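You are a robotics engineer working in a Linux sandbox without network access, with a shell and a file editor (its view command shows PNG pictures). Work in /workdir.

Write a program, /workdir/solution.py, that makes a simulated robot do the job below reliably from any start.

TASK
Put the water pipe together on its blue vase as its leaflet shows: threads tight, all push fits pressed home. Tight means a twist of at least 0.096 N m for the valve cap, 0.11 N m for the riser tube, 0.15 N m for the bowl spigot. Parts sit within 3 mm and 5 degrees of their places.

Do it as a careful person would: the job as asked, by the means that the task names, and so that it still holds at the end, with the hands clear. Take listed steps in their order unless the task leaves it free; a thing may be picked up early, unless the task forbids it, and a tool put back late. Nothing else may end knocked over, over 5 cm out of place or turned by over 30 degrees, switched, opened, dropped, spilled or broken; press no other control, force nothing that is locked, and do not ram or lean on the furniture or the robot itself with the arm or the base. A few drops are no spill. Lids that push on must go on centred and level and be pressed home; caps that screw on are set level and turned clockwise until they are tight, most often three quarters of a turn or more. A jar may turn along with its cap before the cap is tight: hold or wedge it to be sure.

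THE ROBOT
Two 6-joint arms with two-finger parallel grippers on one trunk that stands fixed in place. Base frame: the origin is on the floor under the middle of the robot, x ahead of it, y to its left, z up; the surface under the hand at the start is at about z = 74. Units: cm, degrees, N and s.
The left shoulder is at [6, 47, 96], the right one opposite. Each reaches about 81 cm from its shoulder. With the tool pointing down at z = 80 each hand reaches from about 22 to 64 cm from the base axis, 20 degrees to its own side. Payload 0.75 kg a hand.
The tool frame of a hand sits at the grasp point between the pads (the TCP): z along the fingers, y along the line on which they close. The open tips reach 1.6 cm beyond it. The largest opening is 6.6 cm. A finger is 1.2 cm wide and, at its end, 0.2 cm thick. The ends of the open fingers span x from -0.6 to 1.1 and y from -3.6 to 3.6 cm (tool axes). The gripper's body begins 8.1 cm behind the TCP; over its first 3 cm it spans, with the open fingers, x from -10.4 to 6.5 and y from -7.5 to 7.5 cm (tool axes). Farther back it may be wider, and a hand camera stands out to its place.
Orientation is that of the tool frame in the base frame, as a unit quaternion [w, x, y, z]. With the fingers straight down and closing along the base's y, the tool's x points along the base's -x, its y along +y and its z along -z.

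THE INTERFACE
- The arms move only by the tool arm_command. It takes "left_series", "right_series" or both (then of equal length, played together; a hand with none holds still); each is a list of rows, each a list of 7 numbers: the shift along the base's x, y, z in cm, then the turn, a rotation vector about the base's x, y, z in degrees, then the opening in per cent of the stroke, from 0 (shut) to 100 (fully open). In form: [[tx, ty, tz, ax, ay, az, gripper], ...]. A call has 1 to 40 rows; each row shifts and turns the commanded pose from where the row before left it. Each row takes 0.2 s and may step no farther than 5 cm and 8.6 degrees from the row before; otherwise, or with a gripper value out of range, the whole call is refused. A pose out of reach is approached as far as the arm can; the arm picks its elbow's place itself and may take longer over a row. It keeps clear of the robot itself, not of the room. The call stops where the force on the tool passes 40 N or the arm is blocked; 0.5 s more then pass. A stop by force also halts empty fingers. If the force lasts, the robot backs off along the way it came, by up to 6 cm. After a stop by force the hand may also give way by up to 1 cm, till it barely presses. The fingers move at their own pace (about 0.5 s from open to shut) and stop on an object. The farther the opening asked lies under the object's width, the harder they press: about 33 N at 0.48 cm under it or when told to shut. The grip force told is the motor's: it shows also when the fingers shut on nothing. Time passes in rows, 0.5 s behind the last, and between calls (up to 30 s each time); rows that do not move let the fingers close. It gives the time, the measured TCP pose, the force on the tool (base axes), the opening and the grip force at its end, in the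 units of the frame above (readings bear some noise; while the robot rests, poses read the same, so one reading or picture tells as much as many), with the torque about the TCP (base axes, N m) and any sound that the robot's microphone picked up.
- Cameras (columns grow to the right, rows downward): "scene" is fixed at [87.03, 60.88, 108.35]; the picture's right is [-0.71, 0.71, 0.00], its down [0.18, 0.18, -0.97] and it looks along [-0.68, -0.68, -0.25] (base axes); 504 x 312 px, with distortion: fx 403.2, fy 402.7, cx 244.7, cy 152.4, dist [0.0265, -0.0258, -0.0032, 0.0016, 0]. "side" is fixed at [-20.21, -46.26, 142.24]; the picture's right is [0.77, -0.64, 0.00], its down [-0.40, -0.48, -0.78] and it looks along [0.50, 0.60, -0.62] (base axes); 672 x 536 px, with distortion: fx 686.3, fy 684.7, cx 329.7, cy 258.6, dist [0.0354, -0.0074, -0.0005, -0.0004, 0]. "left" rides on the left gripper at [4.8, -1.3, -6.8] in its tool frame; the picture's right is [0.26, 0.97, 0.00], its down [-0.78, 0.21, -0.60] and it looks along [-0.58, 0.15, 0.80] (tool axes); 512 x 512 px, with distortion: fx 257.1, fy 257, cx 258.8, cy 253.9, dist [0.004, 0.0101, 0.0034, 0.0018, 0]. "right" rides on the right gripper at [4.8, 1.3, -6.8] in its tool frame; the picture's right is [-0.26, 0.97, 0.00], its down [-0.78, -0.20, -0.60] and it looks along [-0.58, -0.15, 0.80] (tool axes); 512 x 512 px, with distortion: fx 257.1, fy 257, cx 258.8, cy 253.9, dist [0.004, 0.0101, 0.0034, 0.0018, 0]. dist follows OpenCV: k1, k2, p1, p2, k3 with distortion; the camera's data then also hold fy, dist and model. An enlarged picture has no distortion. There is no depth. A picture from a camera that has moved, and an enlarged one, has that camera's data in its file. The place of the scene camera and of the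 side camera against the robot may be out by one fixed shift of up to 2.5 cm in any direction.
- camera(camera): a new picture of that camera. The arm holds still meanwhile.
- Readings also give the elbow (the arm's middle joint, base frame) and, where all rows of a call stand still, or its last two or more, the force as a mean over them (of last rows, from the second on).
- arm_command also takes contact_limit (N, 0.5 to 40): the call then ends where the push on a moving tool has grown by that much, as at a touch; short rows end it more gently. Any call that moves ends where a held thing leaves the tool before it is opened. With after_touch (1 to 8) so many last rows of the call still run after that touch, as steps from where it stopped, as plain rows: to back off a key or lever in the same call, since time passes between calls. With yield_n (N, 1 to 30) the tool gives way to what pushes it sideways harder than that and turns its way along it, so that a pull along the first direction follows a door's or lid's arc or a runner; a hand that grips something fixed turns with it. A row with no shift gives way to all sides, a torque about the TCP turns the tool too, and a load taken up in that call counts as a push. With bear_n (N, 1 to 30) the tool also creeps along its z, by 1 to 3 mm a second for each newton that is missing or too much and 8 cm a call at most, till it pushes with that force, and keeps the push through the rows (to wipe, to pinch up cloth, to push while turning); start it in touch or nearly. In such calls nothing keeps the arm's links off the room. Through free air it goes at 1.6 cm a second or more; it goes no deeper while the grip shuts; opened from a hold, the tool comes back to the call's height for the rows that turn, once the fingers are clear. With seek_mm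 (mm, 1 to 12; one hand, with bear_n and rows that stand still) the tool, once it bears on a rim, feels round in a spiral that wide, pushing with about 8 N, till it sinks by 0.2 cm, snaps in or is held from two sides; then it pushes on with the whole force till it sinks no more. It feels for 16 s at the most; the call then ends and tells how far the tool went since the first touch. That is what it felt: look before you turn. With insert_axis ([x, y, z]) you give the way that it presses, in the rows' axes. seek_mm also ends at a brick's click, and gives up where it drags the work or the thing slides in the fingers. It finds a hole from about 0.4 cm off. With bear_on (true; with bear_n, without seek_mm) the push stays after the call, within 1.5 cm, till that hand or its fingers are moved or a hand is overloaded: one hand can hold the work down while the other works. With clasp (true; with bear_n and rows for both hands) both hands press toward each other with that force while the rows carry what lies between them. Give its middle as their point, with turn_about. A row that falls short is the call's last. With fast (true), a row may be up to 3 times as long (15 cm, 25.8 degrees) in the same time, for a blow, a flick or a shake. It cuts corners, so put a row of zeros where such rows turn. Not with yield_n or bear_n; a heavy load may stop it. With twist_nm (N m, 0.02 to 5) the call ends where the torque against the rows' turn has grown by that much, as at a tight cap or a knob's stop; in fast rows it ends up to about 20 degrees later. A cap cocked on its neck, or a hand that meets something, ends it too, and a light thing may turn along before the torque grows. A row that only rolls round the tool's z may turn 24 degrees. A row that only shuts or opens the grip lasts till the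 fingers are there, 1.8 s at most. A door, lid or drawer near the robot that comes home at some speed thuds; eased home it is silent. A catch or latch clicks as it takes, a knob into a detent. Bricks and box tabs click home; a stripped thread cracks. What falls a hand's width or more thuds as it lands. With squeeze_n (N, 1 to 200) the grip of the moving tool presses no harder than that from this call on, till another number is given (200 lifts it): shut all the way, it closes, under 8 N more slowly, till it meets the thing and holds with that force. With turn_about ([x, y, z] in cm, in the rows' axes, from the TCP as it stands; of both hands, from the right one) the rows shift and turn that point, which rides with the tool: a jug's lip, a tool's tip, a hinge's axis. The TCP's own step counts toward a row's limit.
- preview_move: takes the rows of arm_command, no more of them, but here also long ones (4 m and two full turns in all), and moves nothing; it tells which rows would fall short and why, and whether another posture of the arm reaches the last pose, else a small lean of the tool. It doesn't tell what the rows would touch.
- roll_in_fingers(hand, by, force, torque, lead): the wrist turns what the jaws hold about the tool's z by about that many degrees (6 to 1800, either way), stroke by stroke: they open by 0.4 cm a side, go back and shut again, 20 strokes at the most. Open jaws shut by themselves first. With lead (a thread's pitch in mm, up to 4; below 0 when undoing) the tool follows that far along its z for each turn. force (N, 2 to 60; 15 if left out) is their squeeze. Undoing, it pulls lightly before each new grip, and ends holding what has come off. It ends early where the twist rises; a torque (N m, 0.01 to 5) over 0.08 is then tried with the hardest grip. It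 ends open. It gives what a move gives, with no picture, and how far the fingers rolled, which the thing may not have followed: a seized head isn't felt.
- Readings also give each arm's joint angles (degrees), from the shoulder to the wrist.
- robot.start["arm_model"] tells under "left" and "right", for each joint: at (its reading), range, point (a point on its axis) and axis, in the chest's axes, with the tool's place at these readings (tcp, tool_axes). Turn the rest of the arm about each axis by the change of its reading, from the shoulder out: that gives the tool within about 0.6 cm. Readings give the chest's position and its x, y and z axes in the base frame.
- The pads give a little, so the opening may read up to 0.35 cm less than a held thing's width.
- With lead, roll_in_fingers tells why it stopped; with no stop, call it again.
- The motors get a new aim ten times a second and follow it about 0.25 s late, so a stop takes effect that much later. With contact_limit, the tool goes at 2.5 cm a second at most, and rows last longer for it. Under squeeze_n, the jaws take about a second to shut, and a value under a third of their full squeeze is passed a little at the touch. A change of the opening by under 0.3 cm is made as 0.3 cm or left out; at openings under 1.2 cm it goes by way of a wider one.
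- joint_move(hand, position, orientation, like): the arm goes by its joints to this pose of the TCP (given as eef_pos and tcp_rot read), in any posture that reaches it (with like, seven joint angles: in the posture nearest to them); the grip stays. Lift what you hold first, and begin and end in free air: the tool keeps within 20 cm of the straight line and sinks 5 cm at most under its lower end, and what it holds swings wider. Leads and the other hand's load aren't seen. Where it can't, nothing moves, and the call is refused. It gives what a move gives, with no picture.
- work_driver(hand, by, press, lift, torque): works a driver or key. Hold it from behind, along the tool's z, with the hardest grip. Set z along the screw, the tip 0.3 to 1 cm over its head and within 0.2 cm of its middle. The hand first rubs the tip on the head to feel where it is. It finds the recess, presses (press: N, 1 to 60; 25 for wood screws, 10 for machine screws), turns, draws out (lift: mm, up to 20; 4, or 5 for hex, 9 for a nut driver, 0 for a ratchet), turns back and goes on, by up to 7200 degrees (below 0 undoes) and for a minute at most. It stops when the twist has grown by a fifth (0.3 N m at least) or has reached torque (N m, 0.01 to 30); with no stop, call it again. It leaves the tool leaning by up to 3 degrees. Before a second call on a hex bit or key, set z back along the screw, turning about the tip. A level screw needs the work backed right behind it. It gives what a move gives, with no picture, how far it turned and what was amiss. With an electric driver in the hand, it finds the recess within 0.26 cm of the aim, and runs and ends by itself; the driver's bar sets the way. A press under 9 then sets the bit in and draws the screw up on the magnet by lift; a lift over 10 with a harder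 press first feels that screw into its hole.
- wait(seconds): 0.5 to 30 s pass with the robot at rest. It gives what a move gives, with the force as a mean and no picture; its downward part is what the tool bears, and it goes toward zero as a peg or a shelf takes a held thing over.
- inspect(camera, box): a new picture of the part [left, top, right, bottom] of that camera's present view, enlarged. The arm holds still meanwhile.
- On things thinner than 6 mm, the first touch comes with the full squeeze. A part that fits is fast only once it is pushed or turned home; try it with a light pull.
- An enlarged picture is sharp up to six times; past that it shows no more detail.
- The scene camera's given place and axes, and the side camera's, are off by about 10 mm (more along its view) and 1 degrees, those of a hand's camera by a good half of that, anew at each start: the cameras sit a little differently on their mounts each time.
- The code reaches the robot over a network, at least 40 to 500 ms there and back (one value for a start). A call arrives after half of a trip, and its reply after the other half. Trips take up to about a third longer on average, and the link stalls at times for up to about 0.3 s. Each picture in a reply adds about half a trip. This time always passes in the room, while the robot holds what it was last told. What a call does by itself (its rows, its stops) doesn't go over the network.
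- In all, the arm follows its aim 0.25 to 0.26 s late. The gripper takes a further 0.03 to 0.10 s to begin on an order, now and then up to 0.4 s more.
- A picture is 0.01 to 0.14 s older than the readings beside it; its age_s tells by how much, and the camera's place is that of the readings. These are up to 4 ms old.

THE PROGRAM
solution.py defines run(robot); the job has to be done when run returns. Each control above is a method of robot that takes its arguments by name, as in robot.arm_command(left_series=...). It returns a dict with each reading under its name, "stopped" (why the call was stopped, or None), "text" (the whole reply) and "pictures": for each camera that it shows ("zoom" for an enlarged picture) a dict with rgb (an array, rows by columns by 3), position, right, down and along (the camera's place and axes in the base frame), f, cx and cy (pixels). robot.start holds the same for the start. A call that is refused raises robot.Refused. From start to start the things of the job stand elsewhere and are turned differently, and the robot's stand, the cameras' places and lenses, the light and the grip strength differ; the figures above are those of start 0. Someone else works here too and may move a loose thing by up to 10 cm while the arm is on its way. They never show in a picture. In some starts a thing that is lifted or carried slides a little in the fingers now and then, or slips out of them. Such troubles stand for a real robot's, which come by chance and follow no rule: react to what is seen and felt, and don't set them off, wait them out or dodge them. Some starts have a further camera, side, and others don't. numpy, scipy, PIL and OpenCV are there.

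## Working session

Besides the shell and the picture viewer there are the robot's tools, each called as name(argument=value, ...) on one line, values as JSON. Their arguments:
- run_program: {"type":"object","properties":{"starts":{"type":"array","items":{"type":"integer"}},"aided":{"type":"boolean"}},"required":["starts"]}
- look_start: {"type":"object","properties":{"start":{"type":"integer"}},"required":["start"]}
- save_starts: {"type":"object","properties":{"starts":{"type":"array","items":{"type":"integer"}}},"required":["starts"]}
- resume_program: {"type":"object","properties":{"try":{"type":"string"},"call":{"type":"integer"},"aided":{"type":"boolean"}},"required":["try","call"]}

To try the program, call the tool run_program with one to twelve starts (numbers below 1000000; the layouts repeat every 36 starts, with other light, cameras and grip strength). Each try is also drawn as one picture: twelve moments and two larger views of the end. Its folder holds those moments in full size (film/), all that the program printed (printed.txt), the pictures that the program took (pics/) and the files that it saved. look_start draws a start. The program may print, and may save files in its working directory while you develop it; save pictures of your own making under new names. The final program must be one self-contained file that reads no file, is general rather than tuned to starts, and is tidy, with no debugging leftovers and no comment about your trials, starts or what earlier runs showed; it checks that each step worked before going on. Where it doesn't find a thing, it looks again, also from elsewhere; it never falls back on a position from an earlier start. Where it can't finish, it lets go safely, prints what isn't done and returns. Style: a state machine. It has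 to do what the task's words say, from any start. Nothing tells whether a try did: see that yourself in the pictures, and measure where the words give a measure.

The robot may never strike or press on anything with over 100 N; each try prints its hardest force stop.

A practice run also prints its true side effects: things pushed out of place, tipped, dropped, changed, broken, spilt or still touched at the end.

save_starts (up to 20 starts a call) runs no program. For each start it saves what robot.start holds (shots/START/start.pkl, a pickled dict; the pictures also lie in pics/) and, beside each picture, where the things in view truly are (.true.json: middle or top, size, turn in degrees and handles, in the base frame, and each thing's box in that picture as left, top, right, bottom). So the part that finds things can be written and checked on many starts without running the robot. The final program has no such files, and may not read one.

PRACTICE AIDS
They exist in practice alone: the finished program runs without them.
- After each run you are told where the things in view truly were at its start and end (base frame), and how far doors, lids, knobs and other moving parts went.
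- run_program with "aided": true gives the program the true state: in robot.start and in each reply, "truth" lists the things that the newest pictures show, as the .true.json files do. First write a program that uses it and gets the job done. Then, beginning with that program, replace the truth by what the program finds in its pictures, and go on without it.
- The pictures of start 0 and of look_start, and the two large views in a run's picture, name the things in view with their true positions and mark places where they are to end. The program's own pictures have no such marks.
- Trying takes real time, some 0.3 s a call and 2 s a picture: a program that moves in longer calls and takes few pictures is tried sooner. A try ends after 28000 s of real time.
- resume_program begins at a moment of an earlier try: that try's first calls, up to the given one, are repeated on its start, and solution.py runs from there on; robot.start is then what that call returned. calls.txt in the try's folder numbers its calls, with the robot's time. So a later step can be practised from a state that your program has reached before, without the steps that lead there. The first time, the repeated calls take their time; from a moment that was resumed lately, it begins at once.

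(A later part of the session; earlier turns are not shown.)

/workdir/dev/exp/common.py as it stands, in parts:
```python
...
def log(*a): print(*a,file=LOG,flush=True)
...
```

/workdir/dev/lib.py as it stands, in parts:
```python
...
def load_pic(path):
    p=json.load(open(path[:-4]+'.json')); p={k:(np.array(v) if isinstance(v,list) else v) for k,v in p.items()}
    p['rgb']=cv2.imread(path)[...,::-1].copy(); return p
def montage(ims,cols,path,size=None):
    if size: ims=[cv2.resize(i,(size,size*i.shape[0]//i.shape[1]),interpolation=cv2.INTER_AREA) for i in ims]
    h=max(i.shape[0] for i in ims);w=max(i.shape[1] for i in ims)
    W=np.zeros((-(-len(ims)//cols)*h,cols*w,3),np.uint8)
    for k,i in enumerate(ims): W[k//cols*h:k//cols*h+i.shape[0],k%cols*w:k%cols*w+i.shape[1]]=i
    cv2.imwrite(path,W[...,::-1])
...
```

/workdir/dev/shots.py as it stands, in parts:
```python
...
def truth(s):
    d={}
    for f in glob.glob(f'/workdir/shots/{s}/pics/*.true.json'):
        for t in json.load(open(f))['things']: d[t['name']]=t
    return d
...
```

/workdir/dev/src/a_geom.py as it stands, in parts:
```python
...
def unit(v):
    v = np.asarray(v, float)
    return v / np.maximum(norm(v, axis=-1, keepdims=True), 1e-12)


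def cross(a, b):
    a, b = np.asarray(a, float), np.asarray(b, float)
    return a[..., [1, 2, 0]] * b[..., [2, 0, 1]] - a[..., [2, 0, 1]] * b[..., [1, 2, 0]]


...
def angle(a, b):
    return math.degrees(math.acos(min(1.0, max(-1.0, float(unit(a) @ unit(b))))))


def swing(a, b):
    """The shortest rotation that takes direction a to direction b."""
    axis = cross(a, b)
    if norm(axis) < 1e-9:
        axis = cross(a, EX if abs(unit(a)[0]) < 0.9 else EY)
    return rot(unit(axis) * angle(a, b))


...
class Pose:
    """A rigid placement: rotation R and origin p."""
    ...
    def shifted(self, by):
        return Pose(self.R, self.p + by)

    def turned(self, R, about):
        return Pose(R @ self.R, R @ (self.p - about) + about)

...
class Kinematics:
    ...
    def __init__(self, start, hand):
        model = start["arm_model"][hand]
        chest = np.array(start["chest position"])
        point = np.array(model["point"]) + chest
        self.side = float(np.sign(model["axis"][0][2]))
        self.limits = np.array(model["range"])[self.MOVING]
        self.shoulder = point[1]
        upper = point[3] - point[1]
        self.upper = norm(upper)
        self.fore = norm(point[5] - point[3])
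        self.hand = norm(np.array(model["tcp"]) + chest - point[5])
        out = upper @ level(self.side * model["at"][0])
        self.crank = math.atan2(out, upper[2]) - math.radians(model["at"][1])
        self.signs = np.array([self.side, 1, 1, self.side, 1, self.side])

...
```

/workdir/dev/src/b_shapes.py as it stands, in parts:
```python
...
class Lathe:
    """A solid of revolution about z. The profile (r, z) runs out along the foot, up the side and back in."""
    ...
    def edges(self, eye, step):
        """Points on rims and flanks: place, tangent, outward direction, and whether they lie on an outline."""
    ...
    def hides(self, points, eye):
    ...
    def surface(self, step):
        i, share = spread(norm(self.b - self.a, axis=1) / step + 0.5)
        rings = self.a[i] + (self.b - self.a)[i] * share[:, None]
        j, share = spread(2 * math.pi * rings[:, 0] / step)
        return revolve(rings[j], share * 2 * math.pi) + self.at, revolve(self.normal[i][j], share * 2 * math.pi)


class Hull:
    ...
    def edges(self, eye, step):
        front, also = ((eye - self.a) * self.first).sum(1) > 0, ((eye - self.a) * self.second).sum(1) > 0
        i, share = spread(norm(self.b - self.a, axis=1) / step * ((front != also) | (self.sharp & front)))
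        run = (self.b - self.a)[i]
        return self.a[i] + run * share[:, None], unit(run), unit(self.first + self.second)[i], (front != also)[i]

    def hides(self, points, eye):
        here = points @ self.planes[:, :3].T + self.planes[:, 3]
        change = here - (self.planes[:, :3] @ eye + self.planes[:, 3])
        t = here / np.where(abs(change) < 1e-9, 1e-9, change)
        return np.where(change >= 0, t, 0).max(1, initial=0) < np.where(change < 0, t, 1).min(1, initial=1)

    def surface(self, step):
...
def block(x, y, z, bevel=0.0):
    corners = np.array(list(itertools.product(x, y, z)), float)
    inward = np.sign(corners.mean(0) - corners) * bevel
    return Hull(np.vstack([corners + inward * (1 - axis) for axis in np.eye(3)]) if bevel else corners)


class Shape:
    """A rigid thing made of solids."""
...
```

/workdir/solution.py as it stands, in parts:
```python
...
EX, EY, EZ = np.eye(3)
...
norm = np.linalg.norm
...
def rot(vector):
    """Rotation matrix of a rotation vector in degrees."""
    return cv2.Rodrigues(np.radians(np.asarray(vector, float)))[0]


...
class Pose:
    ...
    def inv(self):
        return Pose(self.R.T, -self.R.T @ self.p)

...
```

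View /workdir/pics/m2.png

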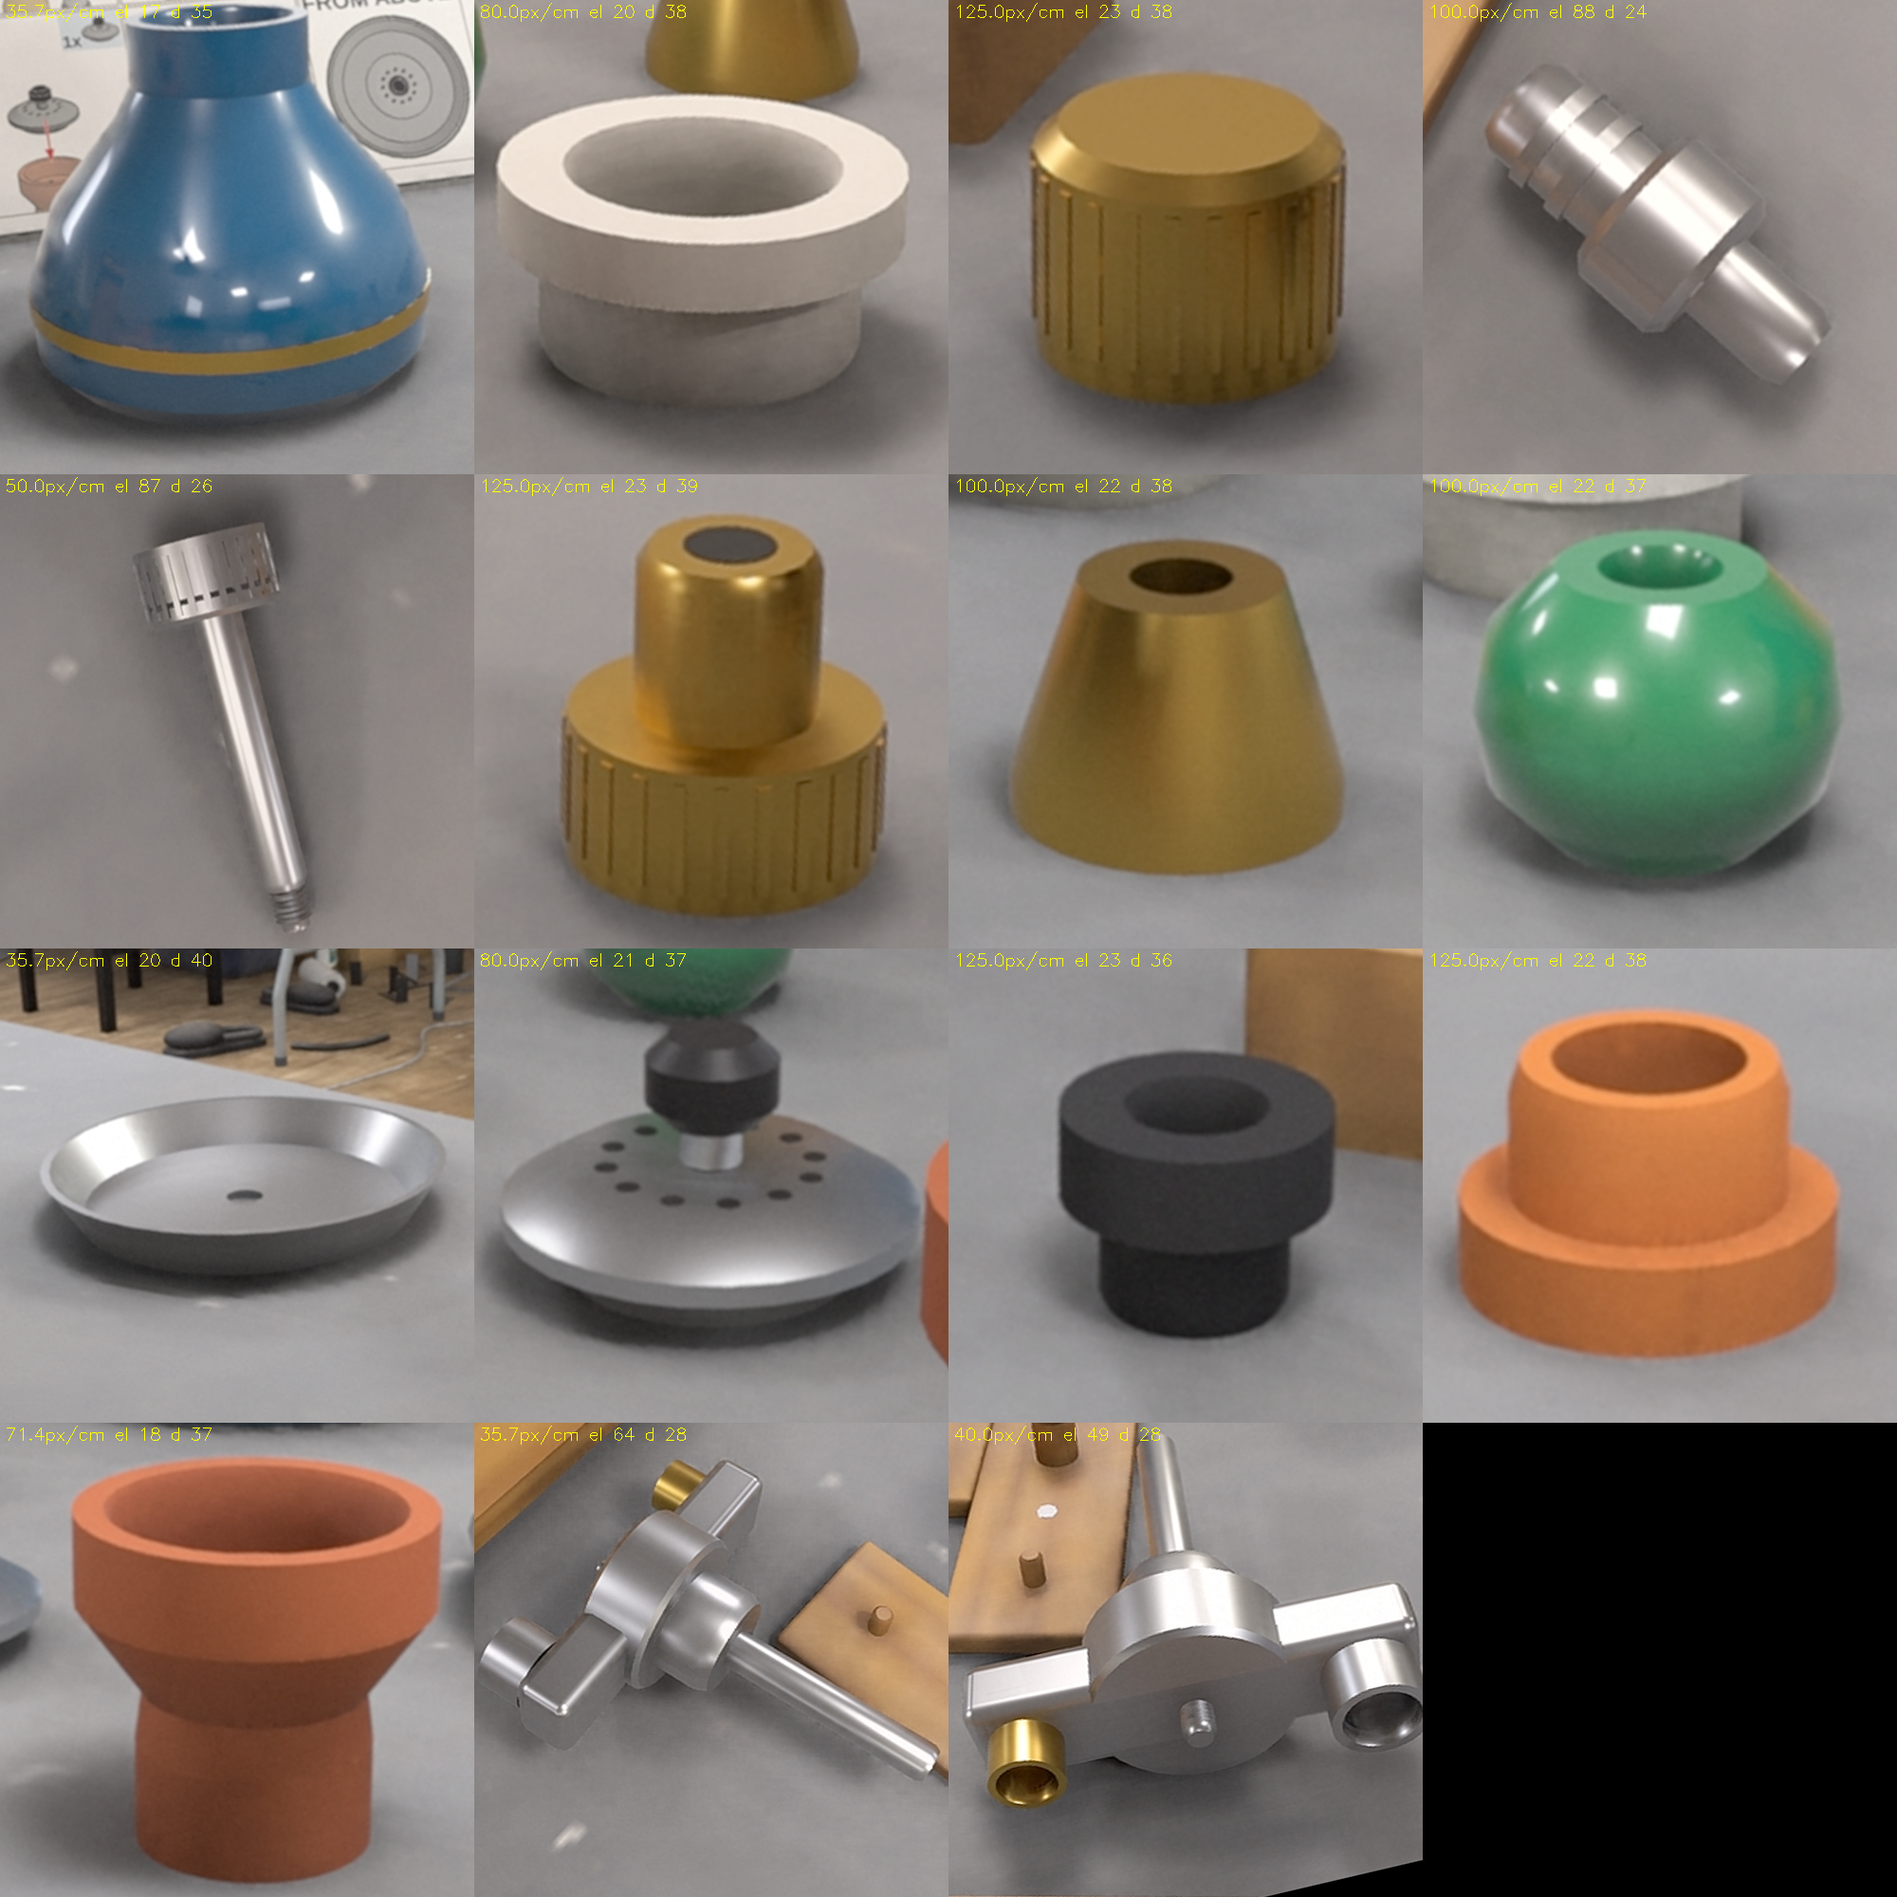

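```bash
cd /workdir; cat > dev/src/d_vision.py <<'E'


# ---------------------------------------------------------------- fitting solids to pictures

class View:
    """A picture without distortion. Its pose is the camera's, with x right, y down and z ahead."""

    BINS = 12

    def __init__(self, rgb, f, cx, cy, pose):
        self.rgb, self.f, self.centre, self.pose = rgb, f, np.array([cx, cy], float), pose
        self.size = np.array(rgb.shape[1::-1])
        self.smaller = {1: self}

    @classmethod
    def of(cls, picture):
        rgb, f, cx, cy = np.asarray(picture["rgb"], np.uint8), picture["f"], picture["cx"], picture["cy"]
        if picture.get("dist") is not None:
            lens = np.array([[f, 0, cx], [0, picture.get("fy", f), cy], [0, 0, 1]])
            plain = np.array([[f, 0, cx], [0, f, cy], [0, 0, 1]])
            maps = cv2.initUndistortRectifyMap(lens, np.array(picture["dist"], float), None, plain,
                                               rgb.shape[1::-1], cv2.CV_32FC1)
            rgb = cv2.remap(rgb, *maps, cv2.INTER_CUBIC, borderMode=cv2.BORDER_REPLICATE)
        axes = np.array([picture["right"], picture["down"], picture["along"]], float).T
        return cls(rgb, f, cx, cy, Pose(Rotation.from_matrix(axes).as_matrix(), picture["position"]))

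    def shrunk(self, factor):
        factor = int(np.clip(round(factor), 1, 8))
        if factor not in self.smaller:
            w, h = self.size // factor
            rgb = cv2.resize(self.rgb[:h * factor, :w * factor], (w, h), interpolation=cv2.INTER_AREA)
            self.smaller[factor] = View(rgb, self.f / factor, *((self.centre + 0.5) / factor - 0.5), self.pose)
        return self.smaller[factor]

    def project(self, points):
        return self.f * points[..., :2] / np.maximum(points[..., 2:], 0.1) + self.centre

    def ray(self, uv):
        xy = (np.asarray(uv, float) - self.centre) / self.f
        return unit(np.concatenate([xy, np.ones_like(xy[..., :1])], -1))

    def holds(self, uv, margin=2):
        return ((uv >= margin) & (uv <= self.size - 1 - margin)).all(-1)

    @functools.cached_property
    def tone(self):
        """The colours on a scale on which equal contrasts count alike in light and shade."""
        return cv2.GaussianBlur(100 * np.log(self.rgb.astype(np.float32) + 40), (0, 0), 0.7)

    @functools.cached_property
    def response(self):
        """For each edge direction, how clearly each pixel lies on or beside such an edge (0 to 1)."""
        gx, gy = (cv2.Sobel(self.tone, cv2.CV_32F, 1 - k, k, scale=0.125) for k in (0, 1))
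        xx, xy, yy = (gx * gx).mean(2), (gx * gy).mean(2), (gy * gy).mean(2)
        power = np.hypot(xx - yy, 2 * xy)
        strength, direction = power / (power + 4.0), np.arctan2(2 * xy, xx - yy)
        ridge = power / (cv2.dilate(power, np.ones((3, 3), np.uint8)) + 1e-6)
        return np.stack([cv2.GaussianBlur(cv2.dilate(
            strength * ridge * np.maximum(np.cos(direction - np.float32(2 * math.pi * k / self.BINS)), 0) ** 4,
            cv2.getStructuringElement(cv2.MORPH_CROSS, (3, 3))), (0, 0), 0.6) for k in range(self.BINS)])


def sample(image, uv):
    uv = uv.astype(np.float32)
    return cv2.remap(image, uv[..., 0], uv[..., 1], cv2.INTER_LINEAR, borderMode=cv2.BORDER_REPLICATE)


class Outline:
    """The edges of a shape as a view would show them. Poses are in the camera's frame."""

    def __init__(self, view, shape, pose, blockers=(), spacing=3.0):
        step = spacing * max((pose @ shape.middle)[2], 3.0) / view.f
        place, tangent, _, outline = shape.edges(pose.inv.p, max(step, shape.radius / 70))
        points, tangent = pose @ place, tangent @ pose.R.T
        seen = view.holds(view.project(points)) & (points[:, 2] > 0.5)
        for other, where in blockers:
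            if seen.any() and in_line(shape, pose, other, where):
                seen[seen] = ~other.hides(where.inv @ points[seen], where.inv.p)
        self.share = seen.mean() if len(seen) else 0.0
        self.points, tangent, self.outer = points[seen], tangent[seen], outline[seen]
        self.uv = view.project(self.points)
        self.normal = unit(view.project(self.points + 0.01 * tangent) - self.uv)[:, ::-1] * [1, -1]
        self.weight = np.where(self.outer, 1.0, 0.6)


def in_line(shape, pose, other, where):
    a, b = pose @ shape.middle, where @ other.middle
    if norm(b) <= other.radius or norm(a) <= shape.radius:
        return True
    cone = math.degrees(math.asin(shape.radius / norm(a)) + math.asin(other.radius / norm(b)))
    return angle(a, b) < cone and norm(b) - other.radius < norm(a) + shape.radius


def slide(view, outline, reach):
    """The score of an outline at every shift of up to reach pixels."""
    total = np.zeros((2 * reach + 1, 2 * reach + 1), np.float32)
    bins = np.round(np.arctan2(outline.normal[:, 1], outline.normal[:, 0]) / math.pi * View.BINS).astype(int) % View.BINS
    response, (w, h) = view.response, view.size
    corners = np.round(outline.uv).astype(int) - reach
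    for (u, v), k, weight in zip(corners.tolist(), bins.tolist(), outline.weight.tolist()):
        u0, v0, u1, v1 = max(u, 0), max(v, 0), min(u + 2 * reach + 1, w), min(v + 2 * reach + 1, h)
        total[v0 - v:v1 - v, u0 - u:u1 - u] += weight * response[k, v0:v1, u0:u1]
    return total / (outline.weight.sum() + 3.0)


def search(view, shape, pose, reach, blockers=(), keep=1):
    """The best places for a shape within reach cm across the line of sight, as (score, pose)."""
    middle = pose @ shape.middle
    small = view.shrunk(view.f / middle[2] * min(shape.radius, 2.5) / 22)
    outline = Outline(small, shape, pose, blockers, 2.0)
    pixels = int(np.clip(reach * small.f / middle[2], 2, 150))
    score = slide(small, outline, pixels)
    v, u = np.nonzero(score >= cv2.dilate(score, np.ones((7, 7), np.uint8)))
    value = score[v, u] - 0.04 * ((u - pixels) ** 2 + (v - pixels) ** 2) / pixels ** 2
    found = []
    for i in np.argsort(-value)[:keep]:
        ray = small.ray(small.project(middle) + [u[i] - pixels, v[i] - pixels])
        found.append((float(value[i]), pose.turned(swing(middle, ray), np.zeros(3))))
    return found


def nearest_edges(view, outline, reach):
    """For each outline point the offset (pixels) of the likeliest edge along its normal, and its clearness."""
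    offsets = np.arange(-reach - 2, reach + 3)
    across = outline.uv[:, None] + outline.normal[:, None] * offsets[:, None]
    along = 1.3 * outline.normal[:, None, ::-1] * [1, -1]
    before, on, after = (sample(view.tone, across + k * along) for k in (-1, 0, 1))
    mean = (before + on + after) / 3
    power = (((mean[:, 2:] - mean[:, :-2]) / 2) ** 2).mean(2)
    askew = (((after - before)[:, 2:-2] / 2.6) ** 2).mean(2)
    slope = np.sqrt(power)
    low, mid, high = slope[:, :-2], slope[:, 1:-1], slope[:, 2:]
    clear = ((mid >= low) & (mid > high)) * mid ** 2 / (mid ** 2 + 1.5 + 5 * askew)
    best = (clear * mid ** 0.3 * np.exp(-0.7 * (offsets[2:-2] / reach) ** 2)).argmax(1)
    low, mid, high, clear = (x[np.arange(len(best)), best] for x in (low, mid, high, clear))
    return best - reach + np.clip(0.5 * (high - low) / np.maximum(2 * mid - low - high, 1e-6), -0.5, 0.5), clear


def difference(pose, other, point):
    """The shift of a body point (cm) and the turn (degrees) from the other pose to this one."""
    return np.r_[pose @ point - other @ point, np.degrees(cv2.Rodrigues(pose.R @ other.R.T)[0].ravel())]


def nudged(pose, change, point):
    return pose.turned(rot(change[3:]), pose @ point).shifted(change[:3])


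def spun_like(pose, other):
    """A round thing's pose, turned about its own axis to be as like the other pose as it can."""
    return Pose(swing(other.axis, pose.axis) @ other.R, pose.p)


class Fit:
    """A shape drawn onto the edges of a view, starting from a guess that is trusted to slack (cm, degrees)."""

    def __init__(self, view, shape, guess, blockers=(), slack=(1.0, 6.0), begin=None):
        self.view, self.shape, self.pose = view, shape, begin or guess
        self.score, self.share, self.root, self.rest = 0.0, 0.0, np.zeros((6, 6)), np.zeros(6)
        prior = np.diag(np.repeat(slack, 3) ** -2.0)
        coarse = view.f / max((guess @ shape.middle)[2], 3.0) * min(shape.radius, 2.5) / 30
        for factor, reach in ((coarse, 4), (coarse, 3), (coarse, 2), (coarse / 2, 3), (coarse / 4, 3), (coarse / 4, 2)):
            if not self.improve(view.shrunk(factor), reach, guess, prior, blockers):
                self.score = 0.0
                break

    def improve(self, view, reach, guess, prior, blockers):
        outline = self.outline = Outline(view, self.shape, self.pose, blockers)
        if len(outline.uv) < 8:
            return False
        offset, clear = nearest_edges(view, outline, reach)
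        X, n = outline.points, outline.normal
        pull = np.c_[n, -(n * X[:, :2]).sum(1) / X[:, 2]] * view.f / X[:, 2:]
        J = np.c_[pull, np.radians(cross(X - self.pose @ self.shape.middle, pull))]
        strayed = difference(self.pose, guess, self.shape.middle)
        independent = min(1.0, 40.0 / len(X)) / 0.6 ** 2
        change = np.zeros(6)
        for width in (reach, 0.6 * reach, 0.35 * reach):
            weight = independent * outline.weight * clear / (1 + ((J @ change - offset) / width) ** 2) ** 2
            H, g = J.T @ (J * weight[:, None]), J.T @ (weight * offset)
            change = np.linalg.solve(H + prior, g - prior @ strayed)
        self.pose = nudged(self.pose, change, self.shape.middle)
        self.agreement = clear * np.exp(-0.5 * ((J @ change - offset) / 1.1) ** 2)
        self.score = float((self.agreement * outline.weight).sum() / (outline.weight.sum() + 2.0))
        self.share = outline.share
        self.root = np.linalg.cholesky(H + 1e-6 * np.eye(6)).T
        self.rest = np.linalg.solve(self.root.T, g - H @ change)
        return True

    def misfit(self, pose):
        """Six numbers, in standard deviations, that tell how badly another pose suits the same edges."""
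        if self.shape.round:
            pose = spun_like(pose, self.pose)
        return self.root @ difference(pose, self.pose, self.shape.middle) - self.rest


def find(view, shape, guess, reach, blockers=(), slack=(1.0, 6.0), tries=2):
    starts = search(view, shape, guess, reach, blockers, tries)
    fits = [Fit(view, shape, guess, blockers, slack, pose) for score, pose in starts if score >= starts[0][0] - 0.12]
    return max(fits, key=lambda fit: fit.score)
E
cat >> dev/lib.py <<'E'
def draw(view,shape,pose,im=None,blockers=(),col=(0,255,0),k=1):
    if im is None: im=cv2.resize(view.rgb,None,fx=k,fy=k,interpolation=cv2.INTER_CUBIC)
    o=Outline(view,shape,pose,blockers,4/k)
    for (u,v),t in zip((o.uv+.5)*k-.5,o.outer): cv2.circle(im,(int(u*16),int(v*16)),10,col if t else (255,0,255),-1,cv2.LINE_AA,4)
    return im
def crop(view,shape,pose,size=400,blockers=()):
    uv=view.project(pose@shape.surface(.25)[0]); lo,hi=uv.min(0),uv.max(0); s=(hi-lo).max()*1.15; c=(lo+hi)/2; k=size/s
    M=np.array([[k,0,size/2-k*c[0]],[0,k,size/2-k*c[1]]])
    v=View(cv2.warpAffine(view.rgb,M,(size,size),flags=cv2.INTER_CUBIC),view.f*k,*(M@np.r_[view.centre,1]),view.pose)
    return np.ascontiguousarray(draw(v,shape,pose,blockers=blockers)[::-1,::-1])
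def label(im,t): cv2.putText(im,t,(3,14),0,.45,(255,255,0),1); return im
E
cat > dev/calshape.py <<'E'
from lib import *
M={
'water pipe vase':(dict(a=4.8,b=5.8,c=1.0,d=6.0,e=3.0,f=5.4,g=5.2,h=4.0,i=7.1,n=2.55,j=8.8,k=2.15,m1=2.0,m2=2.5,mr=5.97),
 "Shape(Lathe([(0,0),(a,0),(b,c),(d,e),(f,g),(h,i),(n,j),(n,10.5),(k,10.5),(k,8.0),(0,8.0)],marks=[(mr,m1),(mr+.03,m2)],crease=35))"),
'large white seal':(dict(a=1.95,c=.3,b=2.1,t=1.6,R=2.62,k=1.75),"Shape(Lathe([(k,0),(a,0),(b,c),(b,t),(R,t),(R,2.5),(k,2.5)]))"),
'valve cap':(dict(R=1.28,a=1.08,t=1.8),"Shape(Lathe([(0,0),(R,0),(R,t),(a,2.0),(0,2.0)]))"),
'hose spigot':(dict(a=.36,c=.25,b=.46,t=1.2,R=.93,u=2.35,s=.65,w=.7,top=.45,y=3.85),"Shape(Lathe([(0,0),(a,0),(b,c),(b,t),(R,t),(R,u),(s,u),(s,y),(top,4.1),(0,4.1)]))"),
'riser tube':(dict(R=1.38,t=1.45,s=.45,u=7.5,w=.36,x=.26),"Shape(Lathe([(0,0),(R,0),(R,t),(s,t),(s,u),(w,u+.12),(w,8.25),(x,8.4),(0,8.4)],crease=50))"),
'bowl spigot':(dict(R=1.33,t=1.25,s=.78,u=2.55,a=.62,k=.4),"Shape(Lathe([(0,0),(R,0),(R,t),(s,t),(s,u),(a,2.8),(0,2.8)],marks=[(k,2.81)],crease=45))"),
'brass collar':(dict(R=1.75,t=.4,a=1.08,k=.54),"Shape(Lathe([(k,0),(R,0),(R,t),(a,2.6),(k,2.6)]))"),
'green stem bead':(dict(a=1.15,b=1.7,c=.7,R=1.92,k=.65),"Shape(Lathe([(.54,0),(a,0),(b,c),(R,1.5),(b,3-c),(a,3),(k,3),(.54,2.8)],crease=45))"),
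'coal dish':(dict(a=4.9,H=1.6,r=5.75,f=4.7,t=.2,k=.5),"Shape(Lathe([(k,0),(a,0),(6,H),(r,H),(f,t),(k,t)]))"),
'coal lid':(dict(s=2.1,t=.55,R=2.75,u=.85,a=1.6,b=1.45,n=.4,c=1.65,d=2.15,e=.55,K=.87,f=2.45,g=2.95,h=.55),"Shape(Lathe([(0,0),(s,0),(s,t),(R,t),(R,u),(a,b),(n,c),(n,d),(e,d),(K,f),(K,g),(h,3.3),(0,3.3)]))"),
'small black seal':(dict(a=.7,b=.8,t=1.0,R=1.15,k=.6),"Shape(Lathe([(.45,0),(a,0),(b,.2),(b,t),(R,t),(R,1.8),(k,1.8),(.45,1.5)],crease=40))"),
'orange bowl seal':(dict(R=1.6,t=.8,b=1.18,u=1.7,a=1.08,k=.82),"Shape(Lathe([(k,0),(R,0),(R,t),(b,t),(b,u),(a,2),(k,2)],crease=40))"),
'clay pipe head':(dict(a=1.78,t=1.8,b=1.68,u=2.5,R=2.7,w=3.8,k=2.25,f=3.9),"Shape(Lathe([(0,0),(a,0),(a,t),(b,u),(R,w),(R,5.2),(k,5.2),(k,f),(0,f)]))"),
'water pipe hub':(dict(s=.55,p0=6.5,pa=1.5,pr=1.7,d0=8.5,d1=10.7,b0=9.1,by=1.1,bx=5.4,vx=4.2,vr=.9,vk=.68,vh=12.0,hx=4.2,hr=1.2,hk=.95,hh=12.1,tr=.35,th=11.5,dc=.2),
 "Shape(Lathe([(0,0),(s-.1,0),(s,.2),(s,p0),(pa,p0),(pr,p0+.5),(pr,d0),(2.6-dc,d0),(2.6,d0+dc),(2.6,d1),(tr,d1),(tr,th-.1),(tr-.08,th),(0,th)],crease=40),block((-bx,bx),(-by,by),(b0,d1-.01),.12),Lathe([(0,d1),(vr,d1),(vr,vh),(vk,vh),(vk,d1+.1),(0,d1+.1)],at=(-vx,0)),Lathe([(0,d1),(hr,d1),(hr,hh),(hk,hh),(hk,d1+.1),(0,d1+.1)],at=(hx,0)))"),
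}
def make(n,p): return eval(M[n][1],globals(),dict(p))
def true_pose(t,shape):
    R=rot(EZ*t['yaw'])
    if t['tilt']>45:
        return [Pose(Q,t['centre']-Q@shape.middle) for a in range(0,360,10) for Q in [rot(EZ*a)@rot(EX*t['tilt'])@rot(EZ*s) for s in ((0,) if shape.round else (0,180))]]
    return [Pose(R,t['centre']-R@shape.middle)]
def data(n):
    out=[]
    for r in ('008_start15','010_start4'):
        D,T,_=pickle.load(open(f'../runs/{r}/views.pkl','rb'))
        out+=[(View.of(V['zoom']),T[n]) for V in D if V['name']==n]
    if 'hub' in n:
        import shots
        out=out[1::2]+[(View.of(load_pic(f'../runs/009_start32/pics/{i:03d}_zoom.png')),shots.truth(32)[n]) for i in (39,54,64,69,74)]
    return out
if __name__=='__main__':
    ims=[];res={}
    for n in M:
        if sys.argv[1:] and not any(a in n for a in sys.argv[1:]): continue
        p=dict(M[n][0]); keys=list(p); x0=np.array([p[k] for k in keys]); shape=make(n,p); F=[];B=[]
        for v,t in data(n):
            c=max(((search(v,shape,v.pose.inv@P,4)[0],P) for P in true_pose(t,shape)),key=lambda x:x[0][0])
            B.append([Shape(block((-2.3,2.3),(-2.3,2.3),(-.5,8.45)))] if 'hub' in n and t['tilt']<45 else [])
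            F.append(find(v,shape,v.pose.inv@c[1],4,slack=(2,5),tries=4) if not B[-1] else Fit(v,shape,c[0][1],[(B[-1][0],c[0][1])],(2,5)))
        for it in range(6):
            obs=[]
            for f,b in zip(F,B):
                o=Outline(f.view,shape,f.pose,[(s,f.pose) for s in b]); off,cl=nearest_edges(f.view,o,[6,4,3,3,2,2][it]); obs.append((o,off,cl))
            rows=[];rhs=[];W=[]
            sh=[make(n,{**p,k:p[k]+.01}) for k in keys]
            for i,(f,(o,off,cl)) in enumerate(zip(F,obs)):
                X,nn=o.points,o.normal
                pull=np.c_[nn,-(nn*X[:,:2]).sum(1)/X[:,2]]*f.view.f/X[:,2:]
                J=np.zeros((len(X),len(keys)+6*len(F))); J[:,len(keys)+6*i:][:,:6]=np.c_[pull,np.radians(cross(X-f.pose@shape.middle,pull))]
                def dist(s):
                    e=[np.concatenate(x) for x in zip(*(so.edges(f.pose.inv.p,.02) for so in s.solids))]; P=f.pose@e[0]; t=e[1]@f.pose.R.T; d,j=cKDTree(P).query(X); dv=P[j]-X; dv-=t[j]*(dv*t[j]).sum(1)[:,None]
                    return (dv*pull).sum(1)*(d<.06)
                d0=dist(shape)
                for k,s in enumerate(sh): J[:,k]=np.clip((dist(s)-d0)/.01,-1.5*norm(pull,axis=1),1.5*norm(pull,axis=1))
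                rows.append(J);rhs.append(off);W.append(cl*.3)
            J,r,w=np.vstack(rows),np.concatenate(rhs),np.concatenate(W); x=np.array([p[k] for k in keys])
            pr=np.r_[np.full(len(keys),1/.12**2),np.tile([1,1,1,.1,.1,.1],len(F))]; d=np.zeros(J.shape[1])
            for wd in (3,1.5,1):
                ww=w/(1+((J@d-r)/wd)**2)**2; H=J.T@(J*ww[:,None])+np.diag(pr); d=np.linalg.solve(H,J.T@(ww*r)-pr*np.r_[x-x0,np.zeros(6*len(F))])
            p=dict(zip(keys,x+d[:len(keys)])); shape=make(n,p)
            for i,f in enumerate(F): f.pose=nudged(f.pose,d[len(keys)+6*i:][:6],shape.middle)
        sd=np.sqrt(np.diag(np.linalg.inv(H)))
        G=[Fit(f.view,shape,f.pose,[(s,f.pose) for s in b]) for f,b in zip(F,B)]
        print(n,' '.join(f'{k}={p[k]:.3f}'+('?' if s>.03 else '') for k,s in zip(keys,sd)),np.array([g.score for g in G]),flush=True)
        res[n]=p; ims+=[crop(g.view,shape,g.pose,330) for g in (G[::2] if len(G)>3 else G[:2])]
    montage(ims,6,'../pics/m2.png'); pickle.dump(res,open('shapes.pkl','wb'))
E
cd dev; time python3 calshape.py
```

```text
water pipe vase a=4.937? b=5.834 c=0.854? d=6.014 e=2.778? f=5.352? g=5.038? h=3.791? i=6.938? n=2.595 j=8.634 k=2.133 m1=2.044 m2=2.680 mr=6.003 [0.67 0.63 0.62 0.56]
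large white seal a=1.812? c=0.168 b=2.019 t=1.636 R=2.543 k=1.725 [0.82 0.91 0.84]
valve cap R=1.297 a=1.104 t=1.790 [0.72 0.63 0.72]
hose spigot a=0.385 c=0.190? b=0.475 t=1.195 R=0.913 u=2.345 s=0.629 w=0.700? top=0.422 y=3.862 [0.43 0.42 0.43 0.54 0.4  0.27]
riser tube R=1.412 t=1.498 s=0.405 u=7.514? w=0.224 x=0.233? [0.66 0.69 0.64 0.47 0.34 0.49]
bowl spigot R=1.355 t=1.297 s=0.793 u=2.594 a=0.698 k=0.395 [0.77 0.79 0.8 ]
brass collar R=1.777 t=0.324? a=1.093 k=0.531 [0.9  0.9  0.75]
green stem bead a=1.092 b=1.769 c=0.851 R=1.884 k=0.639 [0.72 0.64 0.6 ]
coal dish a=4.988 H=1.588 r=5.732 f=4.799 t=0.261 k=0.544 [0.66 0.68 0.81]
coal lid s=2.037? t=0.636 R=2.839 u=0.947 a=1.731? b=1.610? n=0.412 c=1.668? d=2.080 e=0.568? K=0.897 f=2.385 g=2.982 h=0.608 [0.68 0.7  0.64]
small black seal a=0.742 b=0.810 t=0.997 R=1.145 k=0.611 [0.89 0.84 0.83]
orange bowl seal R=1.604 t=0.787 b=1.182 u=1.662? a=1.085 k=0.817 [0.91 0.87 0.79]
clay pipe head a=1.785 t=1.760? b=1.686 u=2.395 R=2.685 w=3.795 k=2.227 f=3.713 [0.9  0.87 0.81]
water pipe hub s=0.465 p0=6.558? pa=1.396? pr=1.571 d0=8.527? d1=10.701? b0=9.020? by=1.162 bx=5.380 vx=4.153 vr=0.893 vk=0.697 vh=11.961? hx=4.105 hr=1.157 hk=0.906 hh=12.192? tr=0.381 th=11.501? dc=0.181 [0.38 0.59 0.28 0.45 0.51 0.59 0.64 0.62 0.66]
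real	0m12.577s
user	0m11.807s
sys	0m0.695s
```

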